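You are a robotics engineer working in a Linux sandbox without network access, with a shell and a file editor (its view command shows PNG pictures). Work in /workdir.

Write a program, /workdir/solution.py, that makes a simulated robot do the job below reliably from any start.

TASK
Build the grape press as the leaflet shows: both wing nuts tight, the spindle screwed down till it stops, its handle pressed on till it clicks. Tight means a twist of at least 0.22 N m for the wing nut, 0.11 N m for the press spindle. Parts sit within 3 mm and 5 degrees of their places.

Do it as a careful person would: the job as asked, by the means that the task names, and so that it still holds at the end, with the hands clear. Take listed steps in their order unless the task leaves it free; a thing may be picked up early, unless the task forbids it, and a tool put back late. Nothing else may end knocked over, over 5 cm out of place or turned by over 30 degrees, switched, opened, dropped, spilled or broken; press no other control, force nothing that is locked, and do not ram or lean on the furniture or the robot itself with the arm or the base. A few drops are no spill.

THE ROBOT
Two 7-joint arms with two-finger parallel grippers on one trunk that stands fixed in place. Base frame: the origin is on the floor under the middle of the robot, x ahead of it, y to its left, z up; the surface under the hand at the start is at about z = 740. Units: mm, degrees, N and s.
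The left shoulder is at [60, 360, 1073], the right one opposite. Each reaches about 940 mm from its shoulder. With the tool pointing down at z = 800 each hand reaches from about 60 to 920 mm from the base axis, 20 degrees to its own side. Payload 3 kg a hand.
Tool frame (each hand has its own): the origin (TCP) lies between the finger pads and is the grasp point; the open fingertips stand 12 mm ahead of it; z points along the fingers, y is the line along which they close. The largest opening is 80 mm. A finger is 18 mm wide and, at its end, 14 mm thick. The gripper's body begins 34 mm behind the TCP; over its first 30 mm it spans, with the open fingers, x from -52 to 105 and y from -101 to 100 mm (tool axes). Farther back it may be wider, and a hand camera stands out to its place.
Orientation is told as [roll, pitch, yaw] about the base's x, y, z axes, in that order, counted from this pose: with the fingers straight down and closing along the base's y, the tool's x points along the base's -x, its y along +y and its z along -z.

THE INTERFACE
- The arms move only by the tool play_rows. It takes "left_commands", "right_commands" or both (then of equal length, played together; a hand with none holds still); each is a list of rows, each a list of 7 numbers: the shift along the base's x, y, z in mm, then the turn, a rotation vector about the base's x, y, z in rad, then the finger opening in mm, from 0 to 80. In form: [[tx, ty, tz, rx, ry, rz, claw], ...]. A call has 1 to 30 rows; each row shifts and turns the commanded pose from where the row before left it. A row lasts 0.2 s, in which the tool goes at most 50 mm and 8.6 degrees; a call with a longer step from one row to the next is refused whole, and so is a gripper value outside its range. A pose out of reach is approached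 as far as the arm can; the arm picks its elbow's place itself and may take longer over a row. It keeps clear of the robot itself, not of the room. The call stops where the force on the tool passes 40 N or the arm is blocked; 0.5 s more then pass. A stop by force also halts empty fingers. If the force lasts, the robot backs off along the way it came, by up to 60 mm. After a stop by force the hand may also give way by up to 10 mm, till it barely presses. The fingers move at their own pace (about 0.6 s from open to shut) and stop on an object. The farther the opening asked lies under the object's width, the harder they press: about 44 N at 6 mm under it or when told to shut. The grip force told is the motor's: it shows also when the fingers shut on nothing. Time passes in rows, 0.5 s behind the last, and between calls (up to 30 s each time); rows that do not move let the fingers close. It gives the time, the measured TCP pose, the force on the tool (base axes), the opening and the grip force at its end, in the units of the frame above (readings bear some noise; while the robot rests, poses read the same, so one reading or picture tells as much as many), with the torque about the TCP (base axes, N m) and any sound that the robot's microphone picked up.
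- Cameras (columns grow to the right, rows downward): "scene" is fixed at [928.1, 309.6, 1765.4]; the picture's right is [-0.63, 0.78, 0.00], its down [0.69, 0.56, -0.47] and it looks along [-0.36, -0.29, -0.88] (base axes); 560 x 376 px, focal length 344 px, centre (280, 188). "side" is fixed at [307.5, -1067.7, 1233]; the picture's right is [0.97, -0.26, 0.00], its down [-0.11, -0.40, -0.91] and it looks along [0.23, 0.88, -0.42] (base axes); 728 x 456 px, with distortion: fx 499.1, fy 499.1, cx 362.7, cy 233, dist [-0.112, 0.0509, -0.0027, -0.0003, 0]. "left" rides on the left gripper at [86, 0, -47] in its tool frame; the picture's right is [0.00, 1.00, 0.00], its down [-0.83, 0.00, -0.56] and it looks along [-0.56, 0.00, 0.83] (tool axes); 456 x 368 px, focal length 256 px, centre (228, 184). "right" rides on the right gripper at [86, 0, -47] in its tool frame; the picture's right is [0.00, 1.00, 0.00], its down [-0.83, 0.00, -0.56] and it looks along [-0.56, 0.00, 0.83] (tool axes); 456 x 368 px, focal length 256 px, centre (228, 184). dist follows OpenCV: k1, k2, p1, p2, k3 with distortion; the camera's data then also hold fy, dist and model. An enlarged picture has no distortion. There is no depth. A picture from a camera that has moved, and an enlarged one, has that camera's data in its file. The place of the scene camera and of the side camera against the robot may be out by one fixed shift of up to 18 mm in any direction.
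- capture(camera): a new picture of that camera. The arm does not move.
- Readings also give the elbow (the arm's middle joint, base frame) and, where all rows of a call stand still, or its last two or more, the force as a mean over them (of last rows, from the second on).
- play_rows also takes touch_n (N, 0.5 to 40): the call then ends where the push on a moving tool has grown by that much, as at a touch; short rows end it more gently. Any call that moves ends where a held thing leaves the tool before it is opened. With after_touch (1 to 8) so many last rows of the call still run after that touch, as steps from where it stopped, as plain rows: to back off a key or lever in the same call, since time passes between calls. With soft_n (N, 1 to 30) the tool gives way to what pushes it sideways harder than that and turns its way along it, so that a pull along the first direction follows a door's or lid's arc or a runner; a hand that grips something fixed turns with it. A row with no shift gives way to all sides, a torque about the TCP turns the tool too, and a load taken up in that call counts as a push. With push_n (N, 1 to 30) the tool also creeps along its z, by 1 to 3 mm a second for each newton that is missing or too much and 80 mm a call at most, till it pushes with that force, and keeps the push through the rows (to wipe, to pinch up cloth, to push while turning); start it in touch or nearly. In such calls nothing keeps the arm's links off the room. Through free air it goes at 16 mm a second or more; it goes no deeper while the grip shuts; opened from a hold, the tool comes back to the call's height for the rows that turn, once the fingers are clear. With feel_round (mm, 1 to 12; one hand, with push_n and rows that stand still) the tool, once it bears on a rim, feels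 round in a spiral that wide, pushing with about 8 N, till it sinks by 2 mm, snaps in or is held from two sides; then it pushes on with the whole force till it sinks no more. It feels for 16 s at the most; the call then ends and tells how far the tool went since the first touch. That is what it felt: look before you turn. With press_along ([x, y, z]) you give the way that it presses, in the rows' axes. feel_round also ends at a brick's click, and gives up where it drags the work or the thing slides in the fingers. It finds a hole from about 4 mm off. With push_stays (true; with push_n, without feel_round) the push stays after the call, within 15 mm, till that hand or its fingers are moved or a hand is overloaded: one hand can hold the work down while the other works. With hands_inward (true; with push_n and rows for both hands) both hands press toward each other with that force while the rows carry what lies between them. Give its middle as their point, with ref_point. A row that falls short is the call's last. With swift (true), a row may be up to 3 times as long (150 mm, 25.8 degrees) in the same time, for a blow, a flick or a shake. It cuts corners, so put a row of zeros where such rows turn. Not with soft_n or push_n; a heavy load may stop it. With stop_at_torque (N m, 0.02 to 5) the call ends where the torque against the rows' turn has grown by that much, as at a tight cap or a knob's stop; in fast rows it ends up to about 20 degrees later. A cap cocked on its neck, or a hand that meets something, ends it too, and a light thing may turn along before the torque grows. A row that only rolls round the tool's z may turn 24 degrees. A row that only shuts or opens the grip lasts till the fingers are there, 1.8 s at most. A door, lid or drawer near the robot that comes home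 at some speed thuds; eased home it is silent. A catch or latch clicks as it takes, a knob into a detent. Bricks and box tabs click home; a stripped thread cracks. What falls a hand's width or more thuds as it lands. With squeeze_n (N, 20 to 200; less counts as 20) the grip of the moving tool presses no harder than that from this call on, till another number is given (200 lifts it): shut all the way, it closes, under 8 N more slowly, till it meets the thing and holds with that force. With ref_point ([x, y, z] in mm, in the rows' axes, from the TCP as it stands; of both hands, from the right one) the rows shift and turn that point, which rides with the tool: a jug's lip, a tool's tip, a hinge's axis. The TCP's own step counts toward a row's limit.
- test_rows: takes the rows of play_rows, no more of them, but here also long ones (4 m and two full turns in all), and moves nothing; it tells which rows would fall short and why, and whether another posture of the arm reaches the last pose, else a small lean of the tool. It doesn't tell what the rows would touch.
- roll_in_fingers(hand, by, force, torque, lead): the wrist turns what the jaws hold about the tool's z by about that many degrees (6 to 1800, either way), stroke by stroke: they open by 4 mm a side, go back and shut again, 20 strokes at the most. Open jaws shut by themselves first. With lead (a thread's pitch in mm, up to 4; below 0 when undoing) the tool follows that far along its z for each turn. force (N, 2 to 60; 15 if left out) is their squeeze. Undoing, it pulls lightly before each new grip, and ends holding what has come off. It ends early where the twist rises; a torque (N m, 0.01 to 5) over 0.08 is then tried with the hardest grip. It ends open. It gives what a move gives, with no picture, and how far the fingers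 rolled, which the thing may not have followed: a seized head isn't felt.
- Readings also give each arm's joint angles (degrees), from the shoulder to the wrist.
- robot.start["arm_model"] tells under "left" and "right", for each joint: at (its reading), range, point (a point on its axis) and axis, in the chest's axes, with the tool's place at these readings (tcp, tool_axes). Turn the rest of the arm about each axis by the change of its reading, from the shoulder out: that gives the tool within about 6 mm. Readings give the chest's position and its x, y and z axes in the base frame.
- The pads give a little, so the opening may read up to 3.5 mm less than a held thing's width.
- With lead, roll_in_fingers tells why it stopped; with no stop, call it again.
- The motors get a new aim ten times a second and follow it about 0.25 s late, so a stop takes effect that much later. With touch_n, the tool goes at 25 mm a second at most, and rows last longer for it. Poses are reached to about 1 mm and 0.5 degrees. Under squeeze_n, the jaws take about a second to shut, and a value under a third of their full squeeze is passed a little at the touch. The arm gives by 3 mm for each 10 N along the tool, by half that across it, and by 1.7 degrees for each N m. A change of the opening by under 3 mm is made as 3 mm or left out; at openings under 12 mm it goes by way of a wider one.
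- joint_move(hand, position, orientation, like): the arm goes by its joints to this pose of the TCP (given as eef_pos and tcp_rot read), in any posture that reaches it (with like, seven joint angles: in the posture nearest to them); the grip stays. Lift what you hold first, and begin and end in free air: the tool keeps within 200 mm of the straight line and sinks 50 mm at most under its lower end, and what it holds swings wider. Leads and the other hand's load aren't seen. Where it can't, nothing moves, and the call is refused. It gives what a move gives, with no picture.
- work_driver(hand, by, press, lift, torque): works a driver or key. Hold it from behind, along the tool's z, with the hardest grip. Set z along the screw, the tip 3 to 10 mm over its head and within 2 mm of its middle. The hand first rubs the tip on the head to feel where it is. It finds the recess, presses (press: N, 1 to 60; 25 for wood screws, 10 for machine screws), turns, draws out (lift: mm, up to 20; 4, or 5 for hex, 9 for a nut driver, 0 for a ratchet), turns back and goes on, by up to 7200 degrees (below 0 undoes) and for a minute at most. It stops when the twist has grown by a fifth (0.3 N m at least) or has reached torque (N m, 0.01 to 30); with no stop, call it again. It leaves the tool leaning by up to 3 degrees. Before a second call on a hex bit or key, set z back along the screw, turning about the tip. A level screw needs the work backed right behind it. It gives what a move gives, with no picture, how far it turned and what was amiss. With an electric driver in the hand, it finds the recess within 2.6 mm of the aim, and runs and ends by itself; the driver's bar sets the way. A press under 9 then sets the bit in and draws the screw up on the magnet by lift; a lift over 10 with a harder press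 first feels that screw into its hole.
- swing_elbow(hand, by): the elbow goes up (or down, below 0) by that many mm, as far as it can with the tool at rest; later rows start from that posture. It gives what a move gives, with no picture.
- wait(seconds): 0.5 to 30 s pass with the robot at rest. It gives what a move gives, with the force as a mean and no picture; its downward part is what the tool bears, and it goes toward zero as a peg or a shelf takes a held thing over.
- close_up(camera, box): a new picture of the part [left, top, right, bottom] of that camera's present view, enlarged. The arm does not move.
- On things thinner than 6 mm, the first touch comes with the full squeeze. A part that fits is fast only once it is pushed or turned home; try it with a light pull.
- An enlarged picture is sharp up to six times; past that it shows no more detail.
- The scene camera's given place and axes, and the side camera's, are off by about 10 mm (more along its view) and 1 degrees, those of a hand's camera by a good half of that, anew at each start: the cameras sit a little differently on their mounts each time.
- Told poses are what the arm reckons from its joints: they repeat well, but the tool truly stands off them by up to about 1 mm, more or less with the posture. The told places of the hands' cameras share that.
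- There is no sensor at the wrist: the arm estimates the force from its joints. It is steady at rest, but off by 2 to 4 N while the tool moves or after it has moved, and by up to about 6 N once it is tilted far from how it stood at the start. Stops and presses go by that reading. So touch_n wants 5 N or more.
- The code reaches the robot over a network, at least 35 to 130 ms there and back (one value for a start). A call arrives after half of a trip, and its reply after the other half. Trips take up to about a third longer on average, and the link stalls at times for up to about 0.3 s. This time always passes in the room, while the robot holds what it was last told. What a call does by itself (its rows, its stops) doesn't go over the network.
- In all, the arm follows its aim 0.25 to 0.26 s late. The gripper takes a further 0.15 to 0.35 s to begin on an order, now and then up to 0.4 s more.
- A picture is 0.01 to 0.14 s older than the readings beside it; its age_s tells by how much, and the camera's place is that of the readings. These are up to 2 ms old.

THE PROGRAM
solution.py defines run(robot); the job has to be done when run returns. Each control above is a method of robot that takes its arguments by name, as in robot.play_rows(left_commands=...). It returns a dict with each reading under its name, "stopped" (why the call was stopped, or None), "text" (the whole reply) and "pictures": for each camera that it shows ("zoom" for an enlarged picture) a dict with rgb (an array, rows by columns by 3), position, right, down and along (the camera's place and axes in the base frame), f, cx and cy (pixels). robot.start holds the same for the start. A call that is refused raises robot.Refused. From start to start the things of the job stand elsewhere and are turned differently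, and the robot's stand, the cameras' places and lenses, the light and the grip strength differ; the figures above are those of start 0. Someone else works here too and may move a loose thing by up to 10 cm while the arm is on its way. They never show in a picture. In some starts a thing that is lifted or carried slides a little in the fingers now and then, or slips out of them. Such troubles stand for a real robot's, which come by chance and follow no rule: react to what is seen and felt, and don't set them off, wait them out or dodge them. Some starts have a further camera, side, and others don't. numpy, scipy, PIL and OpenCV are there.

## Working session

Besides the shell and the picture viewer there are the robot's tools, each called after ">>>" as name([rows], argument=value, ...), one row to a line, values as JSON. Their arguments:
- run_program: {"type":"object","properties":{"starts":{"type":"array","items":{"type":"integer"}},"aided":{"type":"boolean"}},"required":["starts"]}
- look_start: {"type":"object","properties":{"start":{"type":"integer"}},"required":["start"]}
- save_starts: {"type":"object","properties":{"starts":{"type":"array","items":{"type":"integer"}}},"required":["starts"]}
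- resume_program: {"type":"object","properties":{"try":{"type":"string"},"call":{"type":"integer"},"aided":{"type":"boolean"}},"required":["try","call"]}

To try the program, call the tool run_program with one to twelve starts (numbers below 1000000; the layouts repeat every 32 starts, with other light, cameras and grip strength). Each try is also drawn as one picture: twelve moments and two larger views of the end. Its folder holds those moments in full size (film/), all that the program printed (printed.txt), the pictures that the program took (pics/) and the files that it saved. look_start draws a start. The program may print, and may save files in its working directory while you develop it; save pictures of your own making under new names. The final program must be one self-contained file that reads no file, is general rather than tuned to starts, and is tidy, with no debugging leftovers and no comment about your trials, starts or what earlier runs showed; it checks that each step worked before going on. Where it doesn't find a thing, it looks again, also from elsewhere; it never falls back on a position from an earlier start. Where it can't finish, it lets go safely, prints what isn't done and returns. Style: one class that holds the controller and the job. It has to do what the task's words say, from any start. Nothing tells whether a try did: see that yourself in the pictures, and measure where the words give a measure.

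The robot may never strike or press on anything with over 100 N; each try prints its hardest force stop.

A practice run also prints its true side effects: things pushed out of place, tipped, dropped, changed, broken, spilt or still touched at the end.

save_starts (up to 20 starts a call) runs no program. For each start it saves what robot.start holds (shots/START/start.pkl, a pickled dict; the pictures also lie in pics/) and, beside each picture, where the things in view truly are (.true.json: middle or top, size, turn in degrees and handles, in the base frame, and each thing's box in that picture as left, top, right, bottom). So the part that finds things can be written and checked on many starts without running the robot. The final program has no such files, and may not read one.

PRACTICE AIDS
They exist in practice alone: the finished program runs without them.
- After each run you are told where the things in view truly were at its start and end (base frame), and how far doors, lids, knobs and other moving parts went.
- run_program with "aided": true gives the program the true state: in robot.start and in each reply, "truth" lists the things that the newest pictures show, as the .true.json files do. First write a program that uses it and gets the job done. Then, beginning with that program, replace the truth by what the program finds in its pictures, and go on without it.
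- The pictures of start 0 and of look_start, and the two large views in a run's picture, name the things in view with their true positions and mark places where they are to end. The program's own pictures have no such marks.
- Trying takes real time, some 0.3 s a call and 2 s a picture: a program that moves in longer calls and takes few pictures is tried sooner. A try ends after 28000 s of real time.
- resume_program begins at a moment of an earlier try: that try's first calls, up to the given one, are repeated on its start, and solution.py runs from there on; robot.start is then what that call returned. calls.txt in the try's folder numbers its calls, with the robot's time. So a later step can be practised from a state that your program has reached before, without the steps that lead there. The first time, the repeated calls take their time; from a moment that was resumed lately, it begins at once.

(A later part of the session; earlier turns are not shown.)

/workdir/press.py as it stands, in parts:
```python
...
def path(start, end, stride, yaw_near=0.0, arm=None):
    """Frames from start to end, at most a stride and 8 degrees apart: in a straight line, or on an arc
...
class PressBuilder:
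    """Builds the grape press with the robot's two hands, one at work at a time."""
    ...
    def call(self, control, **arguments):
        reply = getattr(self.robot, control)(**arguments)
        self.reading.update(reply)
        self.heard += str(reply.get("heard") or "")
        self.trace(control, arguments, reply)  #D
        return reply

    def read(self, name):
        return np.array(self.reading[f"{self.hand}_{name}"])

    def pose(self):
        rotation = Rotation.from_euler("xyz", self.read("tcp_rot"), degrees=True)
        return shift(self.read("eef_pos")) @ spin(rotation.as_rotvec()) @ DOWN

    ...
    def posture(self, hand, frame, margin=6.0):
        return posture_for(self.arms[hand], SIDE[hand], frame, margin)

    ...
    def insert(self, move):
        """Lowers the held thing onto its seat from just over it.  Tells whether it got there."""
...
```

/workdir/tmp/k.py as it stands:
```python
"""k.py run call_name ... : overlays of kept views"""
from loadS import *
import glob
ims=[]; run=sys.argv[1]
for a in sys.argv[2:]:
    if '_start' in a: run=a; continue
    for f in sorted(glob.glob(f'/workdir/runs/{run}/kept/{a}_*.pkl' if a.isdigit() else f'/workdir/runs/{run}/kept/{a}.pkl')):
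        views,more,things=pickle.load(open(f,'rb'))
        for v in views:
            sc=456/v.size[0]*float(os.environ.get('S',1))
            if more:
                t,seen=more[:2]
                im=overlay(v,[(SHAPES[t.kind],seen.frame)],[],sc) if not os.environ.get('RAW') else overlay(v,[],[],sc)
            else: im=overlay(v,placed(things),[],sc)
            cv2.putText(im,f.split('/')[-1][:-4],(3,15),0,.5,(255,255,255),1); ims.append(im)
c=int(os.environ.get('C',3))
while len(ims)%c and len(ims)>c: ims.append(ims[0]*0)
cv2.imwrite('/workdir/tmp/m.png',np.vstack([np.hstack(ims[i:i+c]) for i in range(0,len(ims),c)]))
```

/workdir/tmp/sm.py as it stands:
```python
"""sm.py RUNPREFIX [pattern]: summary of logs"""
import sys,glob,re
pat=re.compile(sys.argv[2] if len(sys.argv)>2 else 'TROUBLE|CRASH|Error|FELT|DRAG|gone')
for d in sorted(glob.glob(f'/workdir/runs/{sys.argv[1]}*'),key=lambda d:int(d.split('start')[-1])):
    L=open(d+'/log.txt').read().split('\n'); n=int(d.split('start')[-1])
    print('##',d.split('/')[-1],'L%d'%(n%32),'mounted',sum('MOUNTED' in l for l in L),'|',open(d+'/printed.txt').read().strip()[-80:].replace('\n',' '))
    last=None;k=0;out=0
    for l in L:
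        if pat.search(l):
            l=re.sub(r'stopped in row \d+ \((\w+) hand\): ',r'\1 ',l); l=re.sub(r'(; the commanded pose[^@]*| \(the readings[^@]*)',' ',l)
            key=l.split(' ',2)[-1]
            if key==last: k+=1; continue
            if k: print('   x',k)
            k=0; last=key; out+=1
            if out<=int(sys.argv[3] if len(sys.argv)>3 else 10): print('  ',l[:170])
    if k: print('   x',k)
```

```bash
cd /workdir && python tmp/sm.py 026 'TROUBLE|CRASH|Error|FELT|DRAG|gone|tighten|turned|height' 9
```

```text
## 026_start32 L0 mounted 14 | Not done: nut, spindle, handle
   269 333 FELT stave left -0.1 d[-2.1 0.6 -0.1|-0.9 -1.8 0.2] F [2.1 0.1 1.4]
   487 675 FELT beam left 0.7 d[0.4 1.3 0.5|0.7 0.1 0.1] F [ 1.4 -3.5  2.7]
   512 704 FELT nut left -0.9 d[-0.0 0.2 -1.3|-0.3 -0.5 0.2] F [ 0.4 -3.2  2. ]
   528 734 TROUBLE row 1 steps farther than a row can; nothing moved @screw_home>call
   565 768 TROUBLE the fingers missed the nut @screw_home>step
   x 3
   719 918 TROUBLE row 1 steps farther than a row can; nothing moved @screw_home>call
   756 951 TROUBLE the fingers missed the nut @screw_home>step
   796 991 TROUBLE row 1 steps farther than a row can; nothing moved @screw_home>call
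   x 5
   993 1178 TROUBLE the arm is held up @look_round>travel
   x 1
   x 1
   x 2
## 026_start33 L1 mounted 14 | Not done: nut, spindle, handle
   327 411 TROUBLE no stave can be picked up @move_part>step
   x 3
   627 817 TROUBLE the arm fell short @move_part>glide
   646 857 FELT beam left 0.3 d[0.0 0.8 -0.4|-0.1 0.2 -0.2] F [-1.6 -2.2  1.6]
   682 903 TROUBLE row 1 steps farther than a row can; nothing moved @screw_home>call
   x 1
   726 954 TROUBLE the arm fell short @look_round>glide
   735 970 TROUBLE row 1 steps farther than a row can; nothing moved @screw_home>call
   737 974 TROUBLE the arm fell short @look_round>glide
   749 999 TROUBLE row 1 steps farther than a row can; nothing moved @screw_home>call
   x 1
   790 1038 TROUBLE the arm is held up @look_round>travel
   x 2
## 026_start34 L2 mounted 14 | Not done: nut, spindle, handle
   240 308 FELT stave left -0.5 d[-0.3 3.3 -0.2|0.1 1.0 0.3] F [-1.8  0.7  2. ]
   392 525 TROUBLE no stave can be picked up @move_part>step
   444 586 TROUBLE the stave has slipped @move_part>insert
   534 712 FELT stave left -0.3 d[-0.9 -1.2 -0.9|0.1 -0.1 -0.1] F [3.4 6.  8.4]
   536 715 TROUBLE the arm is held up @move_part>lift_off
   672 916 FELT beam left 17.9 d[0.2 0.8 17.6|0.1 -0.1 0.2] F [-0.2 -2.4  0.2]
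   672 916 TROUBLE the beam does not go down to its seat @move_part>move_part
   725 981 TROUBLE row 1 steps farther than a row can; nothing moved @screw_home>call
   x 1
   804 1052 TROUBLE the fingers missed the nut @screw_home>step
   x 5
   x 1
   x 1
   x 1
   x 1
## 026_start35 L3 mounted 14 | Not done: nut, spindle, handle
   319 426 TROUBLE left the held thing left the tool @move_part>lift_off
   438 578 TROUBLE left the held thing left the tool @move_part>travel
   x 1
   766 1060 TROUBLE row 1 steps farther than a row can; nothing moved @screw_home>call
   x 14
   1354 1641 TROUBLE the fingers missed the nut @screw_home>step
   1391 1671 TROUBLE row 1 steps farther than a row can; nothing moved @screw_home>call
   x 3
   1543 1813 TROUBLE the fingers missed the nut @screw_home>step
   1581 1845 TROUBLE row 1 steps farther than a row can; nothing moved @screw_home>call
## 026_start36 L4 mounted 14 | Not done: nut, spindle, handle
   154 125 plan spindle (737.9 74.8 743.8 y-87.7 t82.1) left lean 0 slide [23.  9.  0.] DRAG
   163 166 plan spindle (738.5 76.3 742.6 y-88.1 t82.3) left lean 0 slide [23.  9.  0.] DRAG
   181 207 TROUBLE the spindle is not where it was @move_part>drag
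   213 228 plan spindle (741.9 76.2 746.6 y-84.6 t83.4) left lean 0 slide [23.  9.  0.] DRAG
   222 243 plan spindle (741.6 76.6 746.7 y-84.2 t83.4) left lean 0 slide [23.  9.  0.] DRAG
   656 881 TROUBLE row 1 steps farther than a row can; nothing moved @screw_home>call
   x 4
   820 1034 TROUBLE the arm is held up @look_round>travel
   832 1060 TROUBLE row 1 steps farther than a row can; nothing moved @screw_home>call
   x 1
   873 1096 TROUBLE the arm is held up @look_round>travel
   x 1
   x 1
   x 1
   x 1
   x 1
   x 1
## 026_start37 L5 mounted 14 | Not done: nut, spindle, handle
   445 570 TROUBLE the spindle is not where it was @move_part>confirm
   604 778 TROUBLE the fingers missed the nut @move_part>move_part
   648 820 TROUBLE the nut is not where it was @move_part>confirm
   721 903 TROUBLE row 1 steps farther than a row can; nothing moved @screw_home>call
   x 3
   875 1029 TROUBLE the fingers missed the nut @screw_home>step
   x 6
   1143 1244 TROUBLE row 1 steps farther than a row can; nothing moved @screw_home>call
   x 2
   1257 1337 TROUBLE the fingers missed the nut @screw_home>step
   x 6
   1517 1545 TROUBLE the arm is held up @screw_home>travel
## 026_start38 L6 mounted 14 | Not done: nut, spindle, handle
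   409 568 FELT hoop left -0.7 d[5.0 3.2 -4.5|-0.8 2.2 0.3] F [-0.7 -0.2 -2.8]
   512 756 FELT beam left 0.0 d[1.1 0.2 -0.5|5.5 0.0 0.1] F [1.1 0.6 0.7]
   548 804 TROUBLE row 1 steps farther than a row can; nothing moved @screw_home>call
   x 2
   630 893 TROUBLE the arm is held up @look_round>travel
   641 917 TROUBLE row 1 steps farther than a row can; nothing moved @screw_home>call
   x 1
   721 1004 TROUBLE the fingers missed the nut @screw_home>step
   764 1052 TROUBLE row 1 steps farther than a row can; nothing moved @screw_home>call
   784 1069 TROUBLE the arm is held up @look_round>travel
   792 1087 TROUBLE the fingers missed the nut @screw_home>step
   x 2
   x 2
   x 2
   x 1
## 026_start39 L7 mounted 14 | Not done: nut, spindle, handle
   164 179 TROUBLE left the held thing left the tool @move_part>lift_off
   196 200 plan sleeve (448.2 235.6 751.4 y-0.7 t90.0) left lean 0 slide [-42.  15.   0.] DRAG
   205 215 plan sleeve (448.2 235.6 750.1 y-0.0 t90.0) left lean 0 slide [-42.  15.   0.] DRAG
   469 621 TROUBLE the stave has caught on something @move_part>move_part
   769 1050 TROUBLE row 1 steps farther than a row can; nothing moved @screw_home>call
   x 1
   848 1121 TROUBLE the fingers missed the nut @screw_home>step
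   x 5
   1084 1337 TROUBLE row 1 steps farther than a row can; nothing moved @screw_home>call
   1121 1364 TROUBLE the fingers missed the nut @screw_home>step
   1161 1404 TROUBLE row 1 steps farther than a row can; nothing moved @screw_home>call
   x 1
   x 1
   x 1
   x 1
   x 1
```

```bash
cd /workdir && cat > tmp/tr.sh <<'E'
#!/bin/bash
# tr.sh RUN FROM TO : trace and log
r=/workdir/runs/$1
(awk -v a=$2 -v b=$3 '$1>=a && $1<=b' $r/trace.txt | sed -E "s/play_rows //; s/_commands//; s/[{}']//g; s/ T\[[^]]*\]//; s/stopped in row ([0-9]+) \([a-z]+ hand\): /STOP\1 /; s/\| None//; s/, /,/g" | cut -c1-175; awk -v a=$2 -v b=$3 '$1>=a && $1<=b {print $1".5", "  >>", $0}' $r/log.txt | cut -c1-175) | sort -n -s -k1,1
E
chmod +x tmp/tr.sh; tmp/tr.sh 026_start32 985 995; echo; tmp/tr.sh 026_start33 620 630;  grep -A2 "^== 627$\|^== 726$" runs/026_start33/text.txt | cut -c1-250; echo; tmp/tr.sh 026_start34 528 537; tmp/tr.sh 026_start37 1514 1517
```

```text
986.5   >> 986 1166 screw nut right 0.37 d[-0.7 -0.7 -1.4|0.0 0.0 -8.3]
987 1166.8 right: 2 | [636.5,-202.6,957.1] [0.0,-0.1,31.8] F[-0.6,0.5,0.2] gap 46.8 J[76,36,-67,113,39,58,-42] 
988 1168.5 right: 3,touch_n: 8 | [635.9,-202.3,930.4] [0.0,-0.1,31.9] F[-0.6,0.4,0.9] gap 46.8 J[74,37,-64,114,41,56,-43] 
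989 1169.9 right: 1 | [634.3,-200.1,931.2] [0.1,-0.2,32.2] F[-7.0,3.9,2.5] gap 14.5 J[74,37,-64,114,41,56,-43] 
990 1171.7 right: 6,stop_at_torque: 0.43000000000000005 | [635.2,-194.9,930.7] [0.3,0.2,-55.5] F[-4.2,12.9,5.6] gap 14.5 J[80,50,-75,112,56,65,37] 
991 1173.3 right: 1 | [635.2,-194.8,930.8] [0.2,0.2,-55.5] F[-1.9,-0.8,0.4] gap 46.6 J[80,50,-75,112,55,65,38] 
991.5   >> 991 1173 TROUBLE row 1 steps farther than a row can; nothing moved @screw_home>call
992 1175.2 right: 3,touch_n: 25 | [636.3,-202.3,958.4] [0.1,-0.2,-56.3] F[-1.2,0.7,-0.7] gap 46.6 J[82,48,-78,112,52,67,39] 
993 1178.2 right: 9 | [636.1,-155.9,1040.9] [-0.6,14.5,-90.8] F[-0.3,0.6,-0.1] gap 79.6 J[84,44,-84,107,60,79,73] 
993.5   >> 993 1178 TROUBLE the arm is held up @look_round>travel
994 1179.0 right: 1,touch_n: 25 | [636.0,-155.9,1040.8] [-0.6,14.5,-90.8] F[-0.3,0.5,0.0] gap 79.6 J[84,44,-84,107,60,79,73] 
995 1184.5 right: 22 | [637.3,-198.2,957.6] [0.2,0.3,40.5] F[-0.9,0.1,1.6] gap 46.6 J[75,36,-67,112,39,59,-50] 

620 796.1 right: 1 | [535.7,196.6,893.4] [0.1,-15.0,15.1] F[-0.5,-0.6,1.8] gap 32.0 J[74,42,-27,93,14,37,29] 
621 798.1 right: 7 | [535.5,196.5,944.8] [0.1,-15.0,15.1] F[0.1,-0.6,-0.2] gap 32.0 J[75,38,-28,92,12,42,30] 
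623.5   >> 623 798 seated sleeve 0.67 len 162 d[-0.1 1.0 -0.2|-0.0 -0.1 0.0]
623.5   >> 623 798 MOUNTED sleeve
623.5   >> 623 798 plan beam (356.8 -155.6 740.0 y-86.1 t0.0) left lean 0 slide [0. 0. 0.] w34 /0 to (536.8 99.3 890.5 y-90.0 t0.0) cost 2
624 805.4 right: 30 | [440.0,-614.9,1084.2] [-3.3,-1.2,4.0] F[0.7,-0.4,-0.8] gap 32.0 J[26,-31,-53,135,-30,65,-15] 
625 808.0 right: 10 | [251.0,-680.4,1127.0] [0.0,-0.1,0.2] F[1.8,-0.8,0.4] gap 32.0 J[4,-55,-48,140,-37,85,-25] 
626 815.1 left: 30 | [474.0,-19.4,944.2] [0.4,0.1,-73.1] F[-0.3,-0.7,0.4] gap 49.9 J[151,-45,-101,120,-52,62,3] 
627 817.1 left: 9 | [405.0,-109.9,869.7] [0.0,-0.1,-81.0] F[-0.7,0.4,0.6] gap 49.9 J[164,-88,-91,114,-88,88,17] 
627.5   >> 627 817 TROUBLE the arm fell short @move_part>glide
628 817.9 left: 1,touch_n: 25 | [405.0,-109.8,869.8] [0.0,-0.1,-81.1] F[-0.8,0.4,0.5] gap 49.9 J[164,-88,-91,114,-88,88,17] 
628.5   >> 628 818 plan beam (356.8 -155.6 740.0 y-86.1 t0.0) right lean 0 slide [0. 0. 0.] w34 /0 to (536.8 99.3 890.5 y-90.0 t0.0) cost 8
629 825.5 left: 30 | [296.9,663.9,1113.5] [0.1,-0.4,-5.4] F[1.1,0.6,-0.3] gap 49.9 J[37,-82,-55,136,-58,107,-5] 
630 826.8 left: 3 | [249.3,679.8,1130.4] [0.1,-0.4,-0.3] F[0.3,-0.8,0.7] gap 49.9 J[29,-83,-52,136,-56,109,-6] 
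== 627
left hand out of reach, approached as far as the arm can: row 4 (row 4: joint 1 at its end (1 is at the shoulder); short by 35.0 mm and 2.0 degrees)
left joints allow a turn about the tool's z of: [220.0, -100.0]
--
== 726
left hand out of reach, approached as far as the arm can: row 4 (row 4: joint 1 at its end (1 is at the shoulder); short by 30.0 mm and 6.0 degrees)
left joints allow a turn about the tool's z of: [60.0, -260.0]

528.5   >> 528 691 hold stave 0.68 len 170 d[0.3 0.2 0.2|-0.0 -0.0 0.0] gap 14.0
529.5   >> 529 691 seat base 0.71 len 1043 d[-0.5 -0.3 -0.1|0.0 0.0 0.0]
530 692.0 left: 1 | [619.4,52.4,883.4] [-0.2,-7.0,-22.5] F[-1.0,-1.6,1.0] gap 14.0 J[0,30,30,112,-26,36,23] 
531 693.4 left: 4,touch_n: 14 | [619.2,52.5,872.3] [-0.2,-7.0,-22.5] F[-0.7,0.1,1.5] gap 14.0 J[1,32,29,112,-26,35,24] | STOP3 the force on the tool changed by as much as was 
531.5   >> 531 693 put stave d[0.6 -0.8 19.1|0.0 0.3 0.0] F [-0.7  0.1  1.5]
532 711.5 left: 3,push_n: 14,feel_round: 3,press_along: [0,0,-1] | [617.7,52.1,852.3] [0.0,-7.3,-22.6] F[3.4,6.0,8.4] gap 14.0 J[3,33,26,112,-27,33,24] 
534.5   >> 534 712 hold stave 0.68 len 113 d[-0.5 0.2 -0.6|-0.4 -0.2 0.1] gap 14.0
534.5   >> 534 712 FELT stave left -0.3 d[-0.9 -1.2 -0.9|0.1 -0.1 -0.1] F [3.4 6.  8.4]
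535 713.4 left: 1 | [617.6,52.2,852.2] [0.0,-7.2,-22.6] F[-0.8,-0.6,0.4] gap 23.0 J[3,33,26,112,-27,33,24] 
536 715.4 left: 7 | [614.2,49.4,895.9] [-0.8,-7.0,-21.7] F[-0.7,-0.5,0.6] gap 23.0 J[1,28,29,113,-23,37,22] 
536.5   >> 536 715 TROUBLE the arm is held up @move_part>lift_off
537 716.1 left: 1,touch_n: 25 | [614.0,49.3,900.5] [-0.8,-7.0,-21.7] F[-0.1,-0.6,0.4] gap 23.0 J[1,28,30,113,-22,37,22] 
537.5   >> 537 716 MOUNTED stave
537.5   >> 537 716 plan ram (717.5 287.2 740.0 y0.0 t0.0) left lean 0 slide [0. 0. 0.] w22 /0 to (637.7 100.0 803.7 y14.9 t0.0) cost 3
1517 1545.4 right: 20 | [685.2,-142.2,952.9] [-0.1,-0.2,25.2] F[-1.2,-1.4,-0.9] gap 46.8 J[26,27,-8,100,5,54,-9] 
1517.5   >> 1517 1545 TROUBLE the arm is held up @screw_home>travel
```

```bash
cd /workdir && awk '$1>=300 && $1<=560' runs/026_start33/log.txt | grep -v "hold\|seat\|MOUNT\|put" | cut -c1-170; echo;  awk '$1>=370 && $1<=520' runs/026_start34/log.txt | grep -v "seat\|MOUNT\|put" | cut -c1-170
```

```text
327 411 inspect stave 0.54 (478.9 203.1 813.9 y82.8 t134.3) -> (479.0 203.3 814.1 y82.9 t134.4) 3 free
327 411 TROUBLE no stave can be picked up @move_part>step
358 432 found stave (478.9 202.7 813.4 y82.8 t134.2) 0.59 free
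367 449 inspect stave 0.53 (478.9 202.7 813.4 y82.8 t134.2) -> (478.8 203.1 814.1 y82.9 t134.4) 3 free
367 449 TROUBLE no stave can be picked up @move_part>step
398 472 found stave (478.7 202.9 813.4 y82.8 t134.2) 0.59 free
407 488 inspect stave 0.54 (478.7 202.9 813.4 y82.8 t134.2) -> (478.7 203.1 814.0 y82.9 t134.4) 3 free
407 488 TROUBLE no stave can be picked up @move_part>step
438 510 found stave (478.8 203.0 813.4 y82.8 t134.3) 0.60 free
447 527 inspect stave 0.55 (478.8 203.0 813.4 y82.8 t134.3) -> (478.8 203.2 814.2 y82.9 t134.4) 3 free
447 527 TROUBLE no stave can be picked up @move_part>step
478 550 found stave (486.4 263.6 754.2 y-97.3 t45.7) 0.52 free
487 567 inspect stave 0.71 (486.4 263.6 754.2 y-97.3 t45.7) -> (486.0 260.1 757.8 y-97.1 t45.7) 3 free
487 567 plan stave (486.0 260.1 757.8 y-97.1 t45.7) right lean 18 slide [0. 0. 0.] w14 /60 to (500.8 -146.7 740.0 y120.0 t0.0) cost 34
492 584 confirm stave 0.67 d[-0.4 0.3 0.3|0.0 -0.1 0.1] far 0.67 d[-0.4 0.2 0.6|-0.0 -0.0 0.1]
509 614 confirm stave 0.44 d[0.1 -1.0 0.0|0.0 0.0 0.3] far 0.44 d[0.1 -1.0 0.0|0.0 0.0 0.2]
509 614 plan stave (500.8 -147.7 740.0 y120.3 t0.0) right lean 8 slide [0. 0. 0.] w14 /8 to (517.6 145.5 782.0 y22.5 t0.0) cost 10
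512 622 confirm stave 0.68 d[0.2 -0.7 0.0|0.0 0.0 -0.1] far 0.68 d[0.2 -0.7 0.0|0.0 0.0 -0.1]
531 647 plan ram (673.0 292.3 740.0 y-0.0 t0.0) left lean 0 slide [0. 0. 0.] w22 /0 to (536.8 99.3 803.7 y30.0 t0.0) cost 5
536 664 confirm ram 0.54 d[-1.1 -0.1 0.0|0.0 0.0 -0.5] far 0.53 d[-1.1 -0.1 0.0|0.0 0.0 -2.5]
555 686 plan hoop (758.3 2.4 740.0 y-162.2 t0.0) right lean 7 slide [0. 0. 0.] w8 /7 to (536.8 99.3 861.0 y90.0 t0.0) cost 7
560 702 confirm hoop 0.77 d[-0.3 0.8 0.0|0.0 0.0 0.2] far 0.77 d[-0.3 0.8 0.0|0.0 0.0 0.2]

372 495 hold nut 0.83 len 147 d[-0.0 0.3 -0.2|-0.0 -0.0 -0.0] gap 16.6
377 504 hold nut 0.71 len 142 d[0.3 0.5 0.3|0.0 0.1 -0.1] gap 16.6
383 510 confirm nut 0.77 d[0.5 1.5 0.0|0.0 0.0 0.4] far 0.77 d[0.5 1.5 0.0|0.0 0.0 0.4]
392 525 inspect stave 0.73 (496.6 340.7 755.0 y-99.0 t90.0) -> (496.5 340.2 755.0 y-99.0 t90.0) 3 
392 525 TROUBLE no stave can be picked up @move_part>step
423 546 found stave (496.6 340.6 755.0 y-99.1 t90.0) 0.68 
423 546 plan stave (496.6 340.6 755.0 y-99.1 t90.0) left lean 0 slide [0. 0. 0.] w6 /0 to (477.9 562.9 755.0 y60.0 t90.0) cost 24
432 562 inspect stave 0.73 (496.6 340.6 755.0 y-99.1 t90.0) -> (496.4 340.2 754.1 y-99.0 t90.3) 3 free
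432 562 plan stave (496.4 340.2 754.1 y-99.0 t90.3) left lean 0 slide [0. 0. 0.] w6 /0 to (477.9 562.9 755.0 y60.0 t90.0) cost 24
435 566 confirm stave 0.58 d[0.3 -0.1 0.9|0.1 -0.2 -0.1] far 0.57 d[0.2 -0.5 1.3|-0.1 -0.3 -0.1]
441 576 hold stave 0.63 len 136 d[-0.2 -0.0 -0.8|0.0 -0.1 -0.0] gap 6.0
444 586 TROUBLE the stave has slipped @move_part>insert
476 606 found stave (472.3 592.0 747.0 y59.9 t90.0) 0.69 
476 606 plan stave (472.3 592.0 747.0 y59.9 t90.0) left lean 30 slide [0. 0. 0.] w30 /60 to (726.7 429.0 740.0 y0.0 t0.0) cost 25
485 622 inspect stave 0.71 (472.3 592.0 747.0 y59.9 t90.0) -> (472.4 591.6 747.0 y59.9 t90.0) 3 
485 622 plan stave (472.4 591.6 747.0 y59.9 t90.0) left lean 30 slide [0. 0. 0.] w30 /60 to (726.7 429.0 740.0 y0.0 t0.0) cost 25
488 626 confirm stave 0.47 d[0.3 0.6 -0.0|0.0 -0.0 -0.0] far 0.48 d[0.3 0.6 -0.0|0.0 -0.0 -0.0]
494 636 hold stave 0.69 len 220 d[0.6 0.5 1.3|0.1 1.9 0.1] gap 29.2
499 648 hold stave 0.34 len 221 d[-0.4 -0.7 -0.9|0.0 -2.3 -0.1] gap 29.2
505 654 confirm stave 0.40 d[0.6 0.1 0.0|0.0 0.0 -0.0] far 0.40 d[0.6 0.1 0.0|0.0 0.0 -0.0]
514 668 inspect stave 0.71 (726.7 429.0 740.0 y0.0 t0.0) -> (727.5 429.3 740.0 y-0.1 t0.0) 3 
514 668 plan stave (727.5 429.3 740.0 y-0.1 t0.0) left lean 8 slide [0. 0. 0.] w14 /8 to (618.5 53.9 782.0 y-22.6 t0.0) cost 8
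517 675 confirm stave 0.68 d[-0.6 -0.2 0.0|0.0 0.0 -0.2] far 0.68 d[-0.6 -0.2 0.0|0.0 0.0 -0.2]
```

```bash
cd /workdir && tmp/tr.sh 026_start36 163 262 | grep -v "right: \|left: [0-9][0-9] " | cut -c1-160 | head -70
```

```text
163.5   >> 163 166 inspect spindle 0.52 (737.9 74.8 743.8 y-87.7 t82.1) -> (738.5 76.3 742.6 y-88.1 t82.3) 3 free
163.5   >> 163 166 plan spindle (738.5 76.3 742.6 y-88.1 t82.3) left lean 0 slide [23.  9.  0.] DRAG
167 186.3 left: 8 | [744.1,9.5,866.0] [-0.1,0.0,29.7] F[-0.6,0.7,-0.4] gap 0.0 J[12,57,24,64,-23,63,66] 
169.5   >> 169 186 confirm spindle 0.51 d[0.9 -0.0 0.5|-0.2 -0.1 0.1] far 0.51 d[0.8 -0.3 0.8|-0.6 -0.8 0.0]
170 191.1 left: 10,touch_n: 12 | [744.8,8.1,780.5] [-0.2,0.0,29.7] F[0.3,0.5,2.6] gap 0.0 J[14,66,22,61,-24,57,66] | STOP10 the force on the tool changed by as 
171 193.1 left: 7,touch_n: 20 | [767.7,18.5,779.1] [-0.1,0.1,29.7] F[-0.8,-0.3,-0.4] gap 0.0 J[15,71,21,51,-23,61,63] 
172 195.4 left: 9 | [768.4,18.0,865.5] [-0.1,0.0,29.7] F[-1.2,-1.1,-0.2] gap 0.0 J[14,62,22,54,-21,67,63] 
181.5   >> 181 207 inspect spindle 0.20 (762.0 84.9 742.6 y-88.1 t82.3) -> (757.0 78.9 746.0 y-87.8 t83.2) 3 free
181.5   >> 181 207 TROUBLE the spindle is not where it was @move_part>drag
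182 208.7 left: 1 | [760.8,33.2,881.0] [0.1,14.8,-149.8] F[-0.8,0.1,-1.2] gap 10.1 J[-1,59,44,72,-57,62,-97] 
183 209.4 left: 1,touch_n: 25 | [760.8,33.2,881.0] [0.1,14.8,-149.8] F[-0.8,0.3,-1.0] gap 10.1 J[-1,59,44,72,-57,62,-97] 
196 220.9 left: 9 | [684.7,178.5,998.9] [0.2,-10.0,-60.1] F[0.0,-0.5,0.2] gap 80.1 J[-36,30,57,106,-24,50,-30] 
213.5   >> 213 228 found spindle (741.9 76.2 746.6 y-84.6 t83.4) 0.48 
213.5   >> 213 228 plan spindle (741.9 76.2 746.6 y-84.6 t83.4) left lean 0 slide [23.  9.  0.] DRAG
222.5   >> 222 243 inspect spindle 0.56 (741.9 76.2 746.6 y-84.6 t83.4) -> (741.6 76.6 746.7 y-84.2 t83.4) 3 
222.5   >> 222 243 plan spindle (741.6 76.6 746.7 y-84.2 t83.4) left lean 0 slide [23.  9.  0.] DRAG
225.5   >> 225 248 confirm spindle 0.59 d[-0.0 -0.2 -0.0|0.0 -0.0 0.1] far 0.60 d[0.0 -0.8 -0.0|0.0 -0.0 0.1]
226 252.6 left: 10,touch_n: 12 | [750.1,26.3,780.1] [0.2,0.3,150.1] F[-0.7,-2.0,6.9] gap 0.0 J[-1,74,48,61,-52,64,-165] 
227 254.6 left: 7,touch_n: 20 | [773.8,36.9,777.4] [0.1,0.1,150.2] F[0.0,-0.1,2.7] gap 0.0 J[2,78,48,50,-51,68,-170] 
237.5   >> 237 269 inspect spindle 0.24 (765.1 85.1 746.7 y-84.2 t83.4) -> (764.1 81.7 746.7 y-90.2 t83.4) 3 
237.5   >> 237 269 plan spindle (764.1 81.7 746.7 y-90.2 t83.4) right lean 31 slide [0. 0. 0.] w27 /31 to (617.0 -357.8 746.6 y-112.5 t83.4) cost 36
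239 278.9 left: 4 | [249.3,679.8,1132.0] [0.1,0.1,-0.1] F[-0.1,-0.3,1.4] gap 0.0 J[-59,-34,0,142,0,72,-59] 
243.5   >> 243 288 confirm spindle 0.31 d[0.1 1.0 -0.0|-0.0 -0.0 0.3] far 0.41 d[-12.3 0.1 0.0|0.0 0.0 8.8]
249.5   >> 249 299 hold spindle 0.23 len 262 d[1.0 -0.2 1.0|0.1 0.4 -0.1] gap 27.7
254.5   >> 254 309 hold spindle 0.26 len 262 d[0.7 -0.1 1.1|0.1 0.7 -0.0] gap 27.7
260.5   >> 260 315 confirm spindle 0.24 d[-0.7 0.1 0.0|0.0 -0.0 1.0] far 0.42 d[-12.0 2.9 0.0|-0.0 -0.0 11.1]
```

```bash
cd /workdir/tmp && python k.py 026_start36 163 181 222
```

```text
(no output)
```

View /workdir/tmp/m.png

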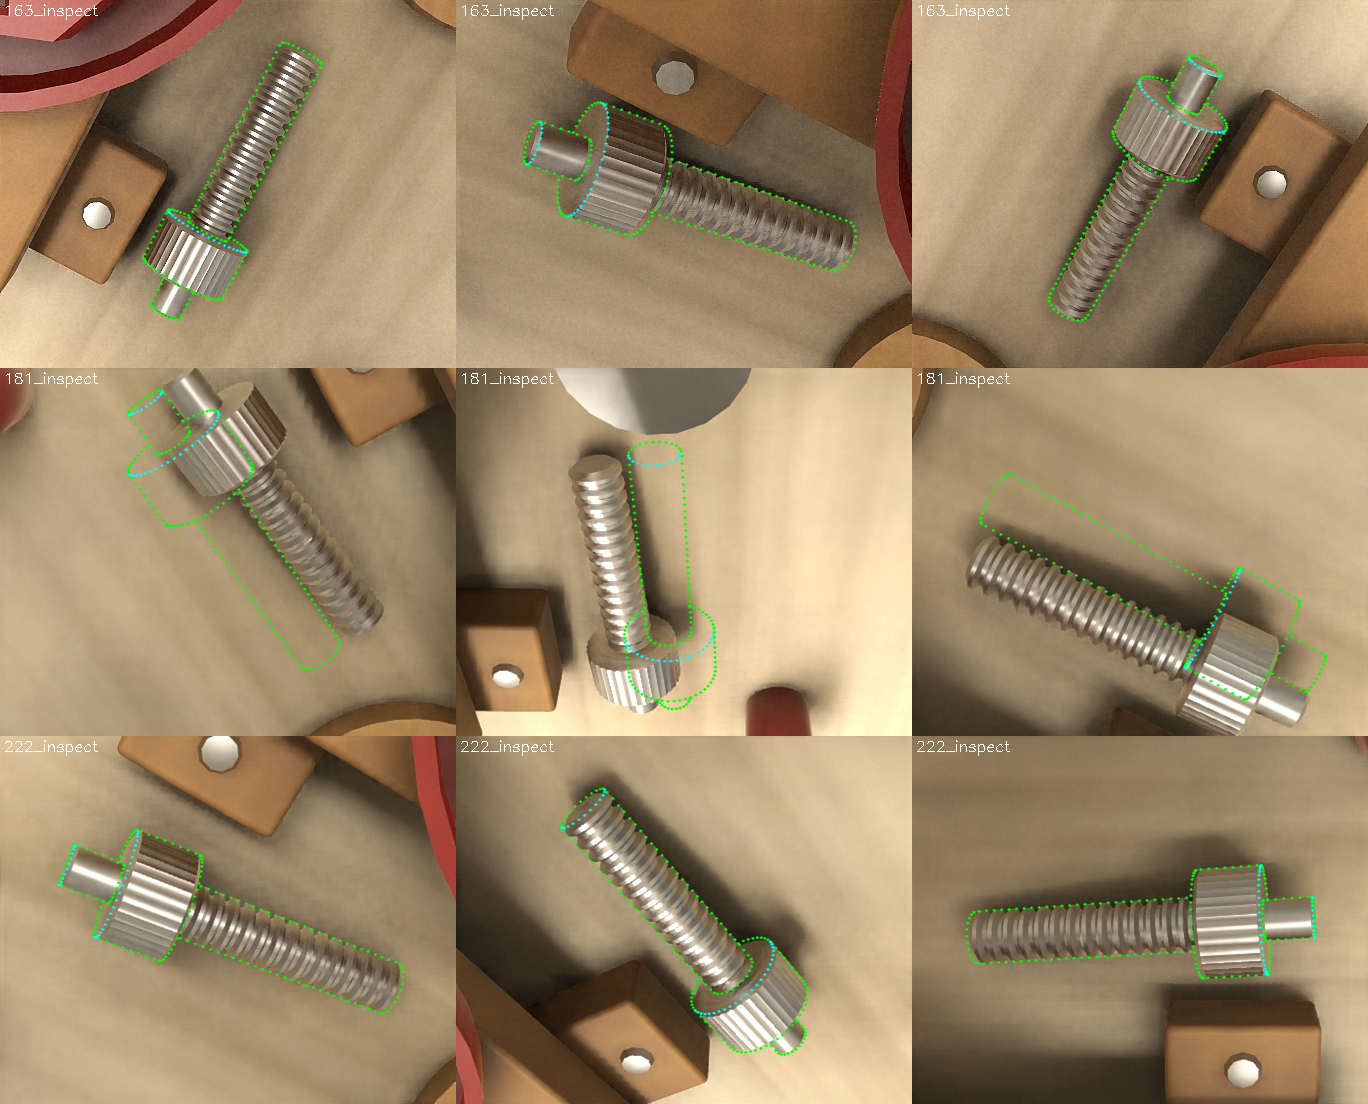

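```bash
cd /workdir && cat > tmp/st.py <<'E'
import glob,re,sys,collections,numpy as np
D=collections.defaultdict(list)
for f in [f for p in sys.argv[1:] for f in glob.glob(f'/workdir/runs/{p}*/log.txt')]:
    for l in open(f):
        m=re.match(r'\d+ \d+ (confirm|inspect|hold|seated|seat|height|screw) (\w+) (?:left |right )?([\d.]+)',l)
        if m: D[m[1],m[2]].append(float(m[3]))
for k in sorted(D): v=np.sort(D[k]); print(*k,len(v),v[:6],'med',np.median(v).round(2))
E
python tmp/st.py 025 026 | grep -v "screw"; cp solution.py tmp/wrap.py; cat > solution.py <<'E'
import sys,os; sys.path.insert(0,'/workdir')
os.environ['OMP_NUM_THREADS']='1'
from press import *
def run(robot):
    j=PressBuilder(robot); j.hand='left'; j.aim=j.pose()
    def say(s): print(s,j.reading['clock'],j.read('eef_pos'),j.read('tcp_rot'),j.read('joint angles').round(),j.read('elbow'))
    for pos,like in (((474,-19,1100),[151,-45,-101,120,-52,62,3]),((500,300,1100),[100,30,-110,110,30,70,0]),((300,660,1110),[37,-82,-55,136,-58,107,-5]),((680,100,1100),[100,60,-80,90,60,70,0])):
        try:
            j.call('joint_move',hand='left',position=list(pos),orientation=[0,0,-20],like=like); say('jm')
            r=j.call('swing_elbow',hand='left',by=400); say('sw'); print(r['text'].split('chest axes')[-1][60:300])
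            j.aim=j.pose(); e=np.degrees(j.posture('left',j.aim)); print('easy',e.round())
            j.call('joint_move',hand='left',position=list(pos),orientation=[0,0,-20],like=e.tolist()); say('jm2')
        except robot.Refused as e: print('refused',e)
E
```

```text
confirm beam 12 [0.34 0.43 0.44 0.44 0.46 0.48] med 0.48
confirm handle 4 [0.69 0.69 0.7  0.71] med 0.7
confirm hoop 11 [0.66 0.77 0.78 0.81 0.84 0.87] med 0.87
confirm nut 22 [0.29 0.3  0.31 0.36 0.64 0.67] med 0.7
confirm ram 13 [0.38 0.49 0.52 0.54 0.56 0.57] med 0.58
confirm sleeve 30 [0.51 0.55 0.59 0.6  0.61 0.61] med 0.66
confirm spindle 12 [0.12 0.24 0.31 0.42 0.43 0.45] med 0.46
confirm stave 125 [0.19 0.27 0.28 0.33 0.38 0.4 ] med 0.66
hold beam 26 [0.66 0.68 0.69 0.69 0.7  0.7 ] med 0.74
hold handle 4 [0.48 0.52 0.53 0.54] med 0.52
hold hoop 23 [0.29 0.5  0.54 0.57 0.66 0.73] med 0.79
hold nut 29 [0.49 0.53 0.56 0.58 0.59 0.6 ] med 0.72
hold ram 24 [0.43 0.51 0.52 0.52 0.54 0.56] med 0.61
hold sleeve 48 [0.59 0.59 0.6  0.62 0.63 0.63] med 0.68
hold spindle 10 [0.23 0.26 0.47 0.56 0.56 0.57] med 0.56
hold stave 220 [0.23 0.27 0.34 0.44 0.48 0.5 ] med 0.78
inspect beam 4 [0.63 0.68 0.73 0.75] med 0.7
inspect hoop 5 [0.76 0.77 0.78 0.79 0.83] med 0.78
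inspect nut 9 [0.36 0.36 0.36 0.68 0.69 0.72] med 0.69
inspect sleeve 8 [0.53 0.57 0.57 0.59 0.6  0.6 ] med 0.6
inspect spindle 10 [0.2  0.22 0.24 0.4  0.44 0.45] med 0.44
inspect stave 30 [0.53 0.54 0.54 0.55 0.6  0.61] med 0.7
seat base 152 [0.   0.   0.14 0.3  0.49 0.51] med 0.68
seated beam 9 [0.65 0.68 0.69 0.69 0.69 0.69] med 0.69
seated hoop 11 [0.43 0.55 0.56 0.67 0.7  0.79] med 0.79
seated nut 9 [0.65 0.67 0.72 0.76 0.76 0.76] med 0.76
seated ram 11 [0.53 0.54 0.59 0.61 0.63 0.63] med 0.63
seated sleeve 21 [0.61 0.61 0.66 0.66 0.67 0.67] med 0.68
seated stave 87 [0.44 0.46 0.49 0.5  0.5  0.51] med 0.68
```

>>> run_program(starts=[33])

```text
start 33: the program ran to its end; ended at 26 s after 10 calls; force stops 0; side effects: none; picture: runs/027_start33/film.png
truly, at the start (base frame, mm): oak stave middle [373.0, 464.0, 787.0], turned -115.0 degrees; oak stave middle [568.0, 508.0, 787.0], turned 146.0 degrees; oak stave middle [660.0, 223.0, 787.0], turned -171.0 degrees; oak stave middle [364.0, 143.0, 787.0], turned -106.0 degrees; oak stave middle [482.0, 227.0, 791.0], turned 103.0 degrees; oak stave middle [659.0, 420.0, 787.0], turned 120.0 degrees; oak stave middle [411.0, 205.0, 787.0], turned 154.0 degrees; oak stave middle [511.0, 544.0, 787.0], turned -3.0 degrees; wooden ram middle [673.0, 293.0, 781.0], turned -4.0 degrees; iron hoop middle [759.0, 3.0, 748.0], turned -162.0 degrees; spacer sleeve middle [578.0, -59.0, 758.0], turned 116.0 degrees; spacer sleeve middle [776.0, -311.0, 758.0], turned -172.0 degrees; oak crossbeam middle [357.0, -155.0, 752.0], turned -86.0 degrees; wing nut middle [394.0, 52.0, 750.0], turned -150.0 degrees; wing nut middle [368.0, -1.0, 750.0], turned -14.0 degrees; press spindle middle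 [485.0, -338.0, 751.0], turned 130.0 degrees
truly, at the end (base frame, mm): oak stave middle [373.0, 464.0, 787.0], turned -115.0 degrees; oak stave middle [568.0, 508.0, 787.0], turned 146.0 degrees; oak stave middle [660.0, 223.0, 787.0], turned -171.0 degrees; oak stave middle [364.0, 143.0, 787.0], turned -106.0 degrees; oak stave middle [482.0, 227.0, 791.0], turned 103.0 degrees; oak stave middle [659.0, 420.0, 787.0], turned 120.0 degrees; oak stave middle [411.0, 205.0, 787.0], turned 154.0 degrees; oak stave middle [511.0, 544.0, 787.0], turned -3.0 degrees; wooden ram middle [673.0, 293.0, 781.0], turned -4.0 degrees; iron hoop middle [759.0, 3.0, 748.0], turned -162.0 degrees; spacer sleeve middle [578.0, -59.0, 758.0], turned 116.0 degrees; spacer sleeve middle [776.0, -311.0, 758.0], turned -172.0 degrees; oak crossbeam middle [357.0, -155.0, 752.0], turned -86.0 degrees; wing nut middle [394.0, 52.0, 750.0], turned -150.0 degrees; wing nut middle [368.0, -1.0, 750.0], turned -14.0 degrees; press spindle middle [485.0, -338.0, 751.0], turned 130.0 degrees
refused it found no way there; nothing moved
jm 4.9 [ 499.7  299.5 1100.2] [  0.2   0.1 -20.1] [ 126.   35. -126.  133.   29.   72.  -36.] [  32.1  206.9 1360.1]
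sw 6.2 [ 499.9  299.9 1100.1] [  0.1   0.2 -20.1] [ 144.   25. -141.  134.   17.   67.  -26.] [  28.   272.9 1386.1]

easy [  8. -19.  -0. 135.  -0.  65. -12.]
jm2 11.4 [ 500.   300.4 1099.9] [ -0.1  -0.1 -20. ] [  8. -19.  -1. 135.  -0.  64. -12.] [  34.  365. 1399.]
jm 13.9 [ 300.1  660.3 1110.2] [ -0.1  -0.2 -20. ] [ 36. -81. -55. 137. -57. 106. -20.] [-147.   593.  1170.9]
sw 16.6 [ 300.   659.7 1109.8] [  0.   0. -20.] [-45. -31.  -6. 143.  -3.  68. -69.] [ -11.   301.1 1386.1]
-0.0001, 1.0]]
easy [-51. -31.  -0. 143.  -0.  68. -71.]
jm2 17.6 [ 300.1  659.6 1110.2] [  0.   0. -20.] [-51. -31.   0. 143.   0.  68. -71.] [   3.1  289.  1386.9]
jm 21.9 [ 680.    99.8 1100. ] [  0.    0.3 -19.7] [ 74.  48. -78.  82.  46.  87. -21.] [ 204.9  147.  1273.8]
sw 23.7 [ 679.9  100.6 1099.5] [ -0.1   0.  -20.1] [ 51.  25. -35.  85.  15.  75.  -6.] [ 220.   239.  1329.9]
 0.0002, 1.0]]
easy [23. 21.  0. 85.  0. 73.  3.]
jm2 25.7 [ 680.3   99.9 1100.2] [  0.    0.2 -20. ] [23. 22. -0. 85.  0. 74.  3.] [ 237.9  285.  1336.1]
```

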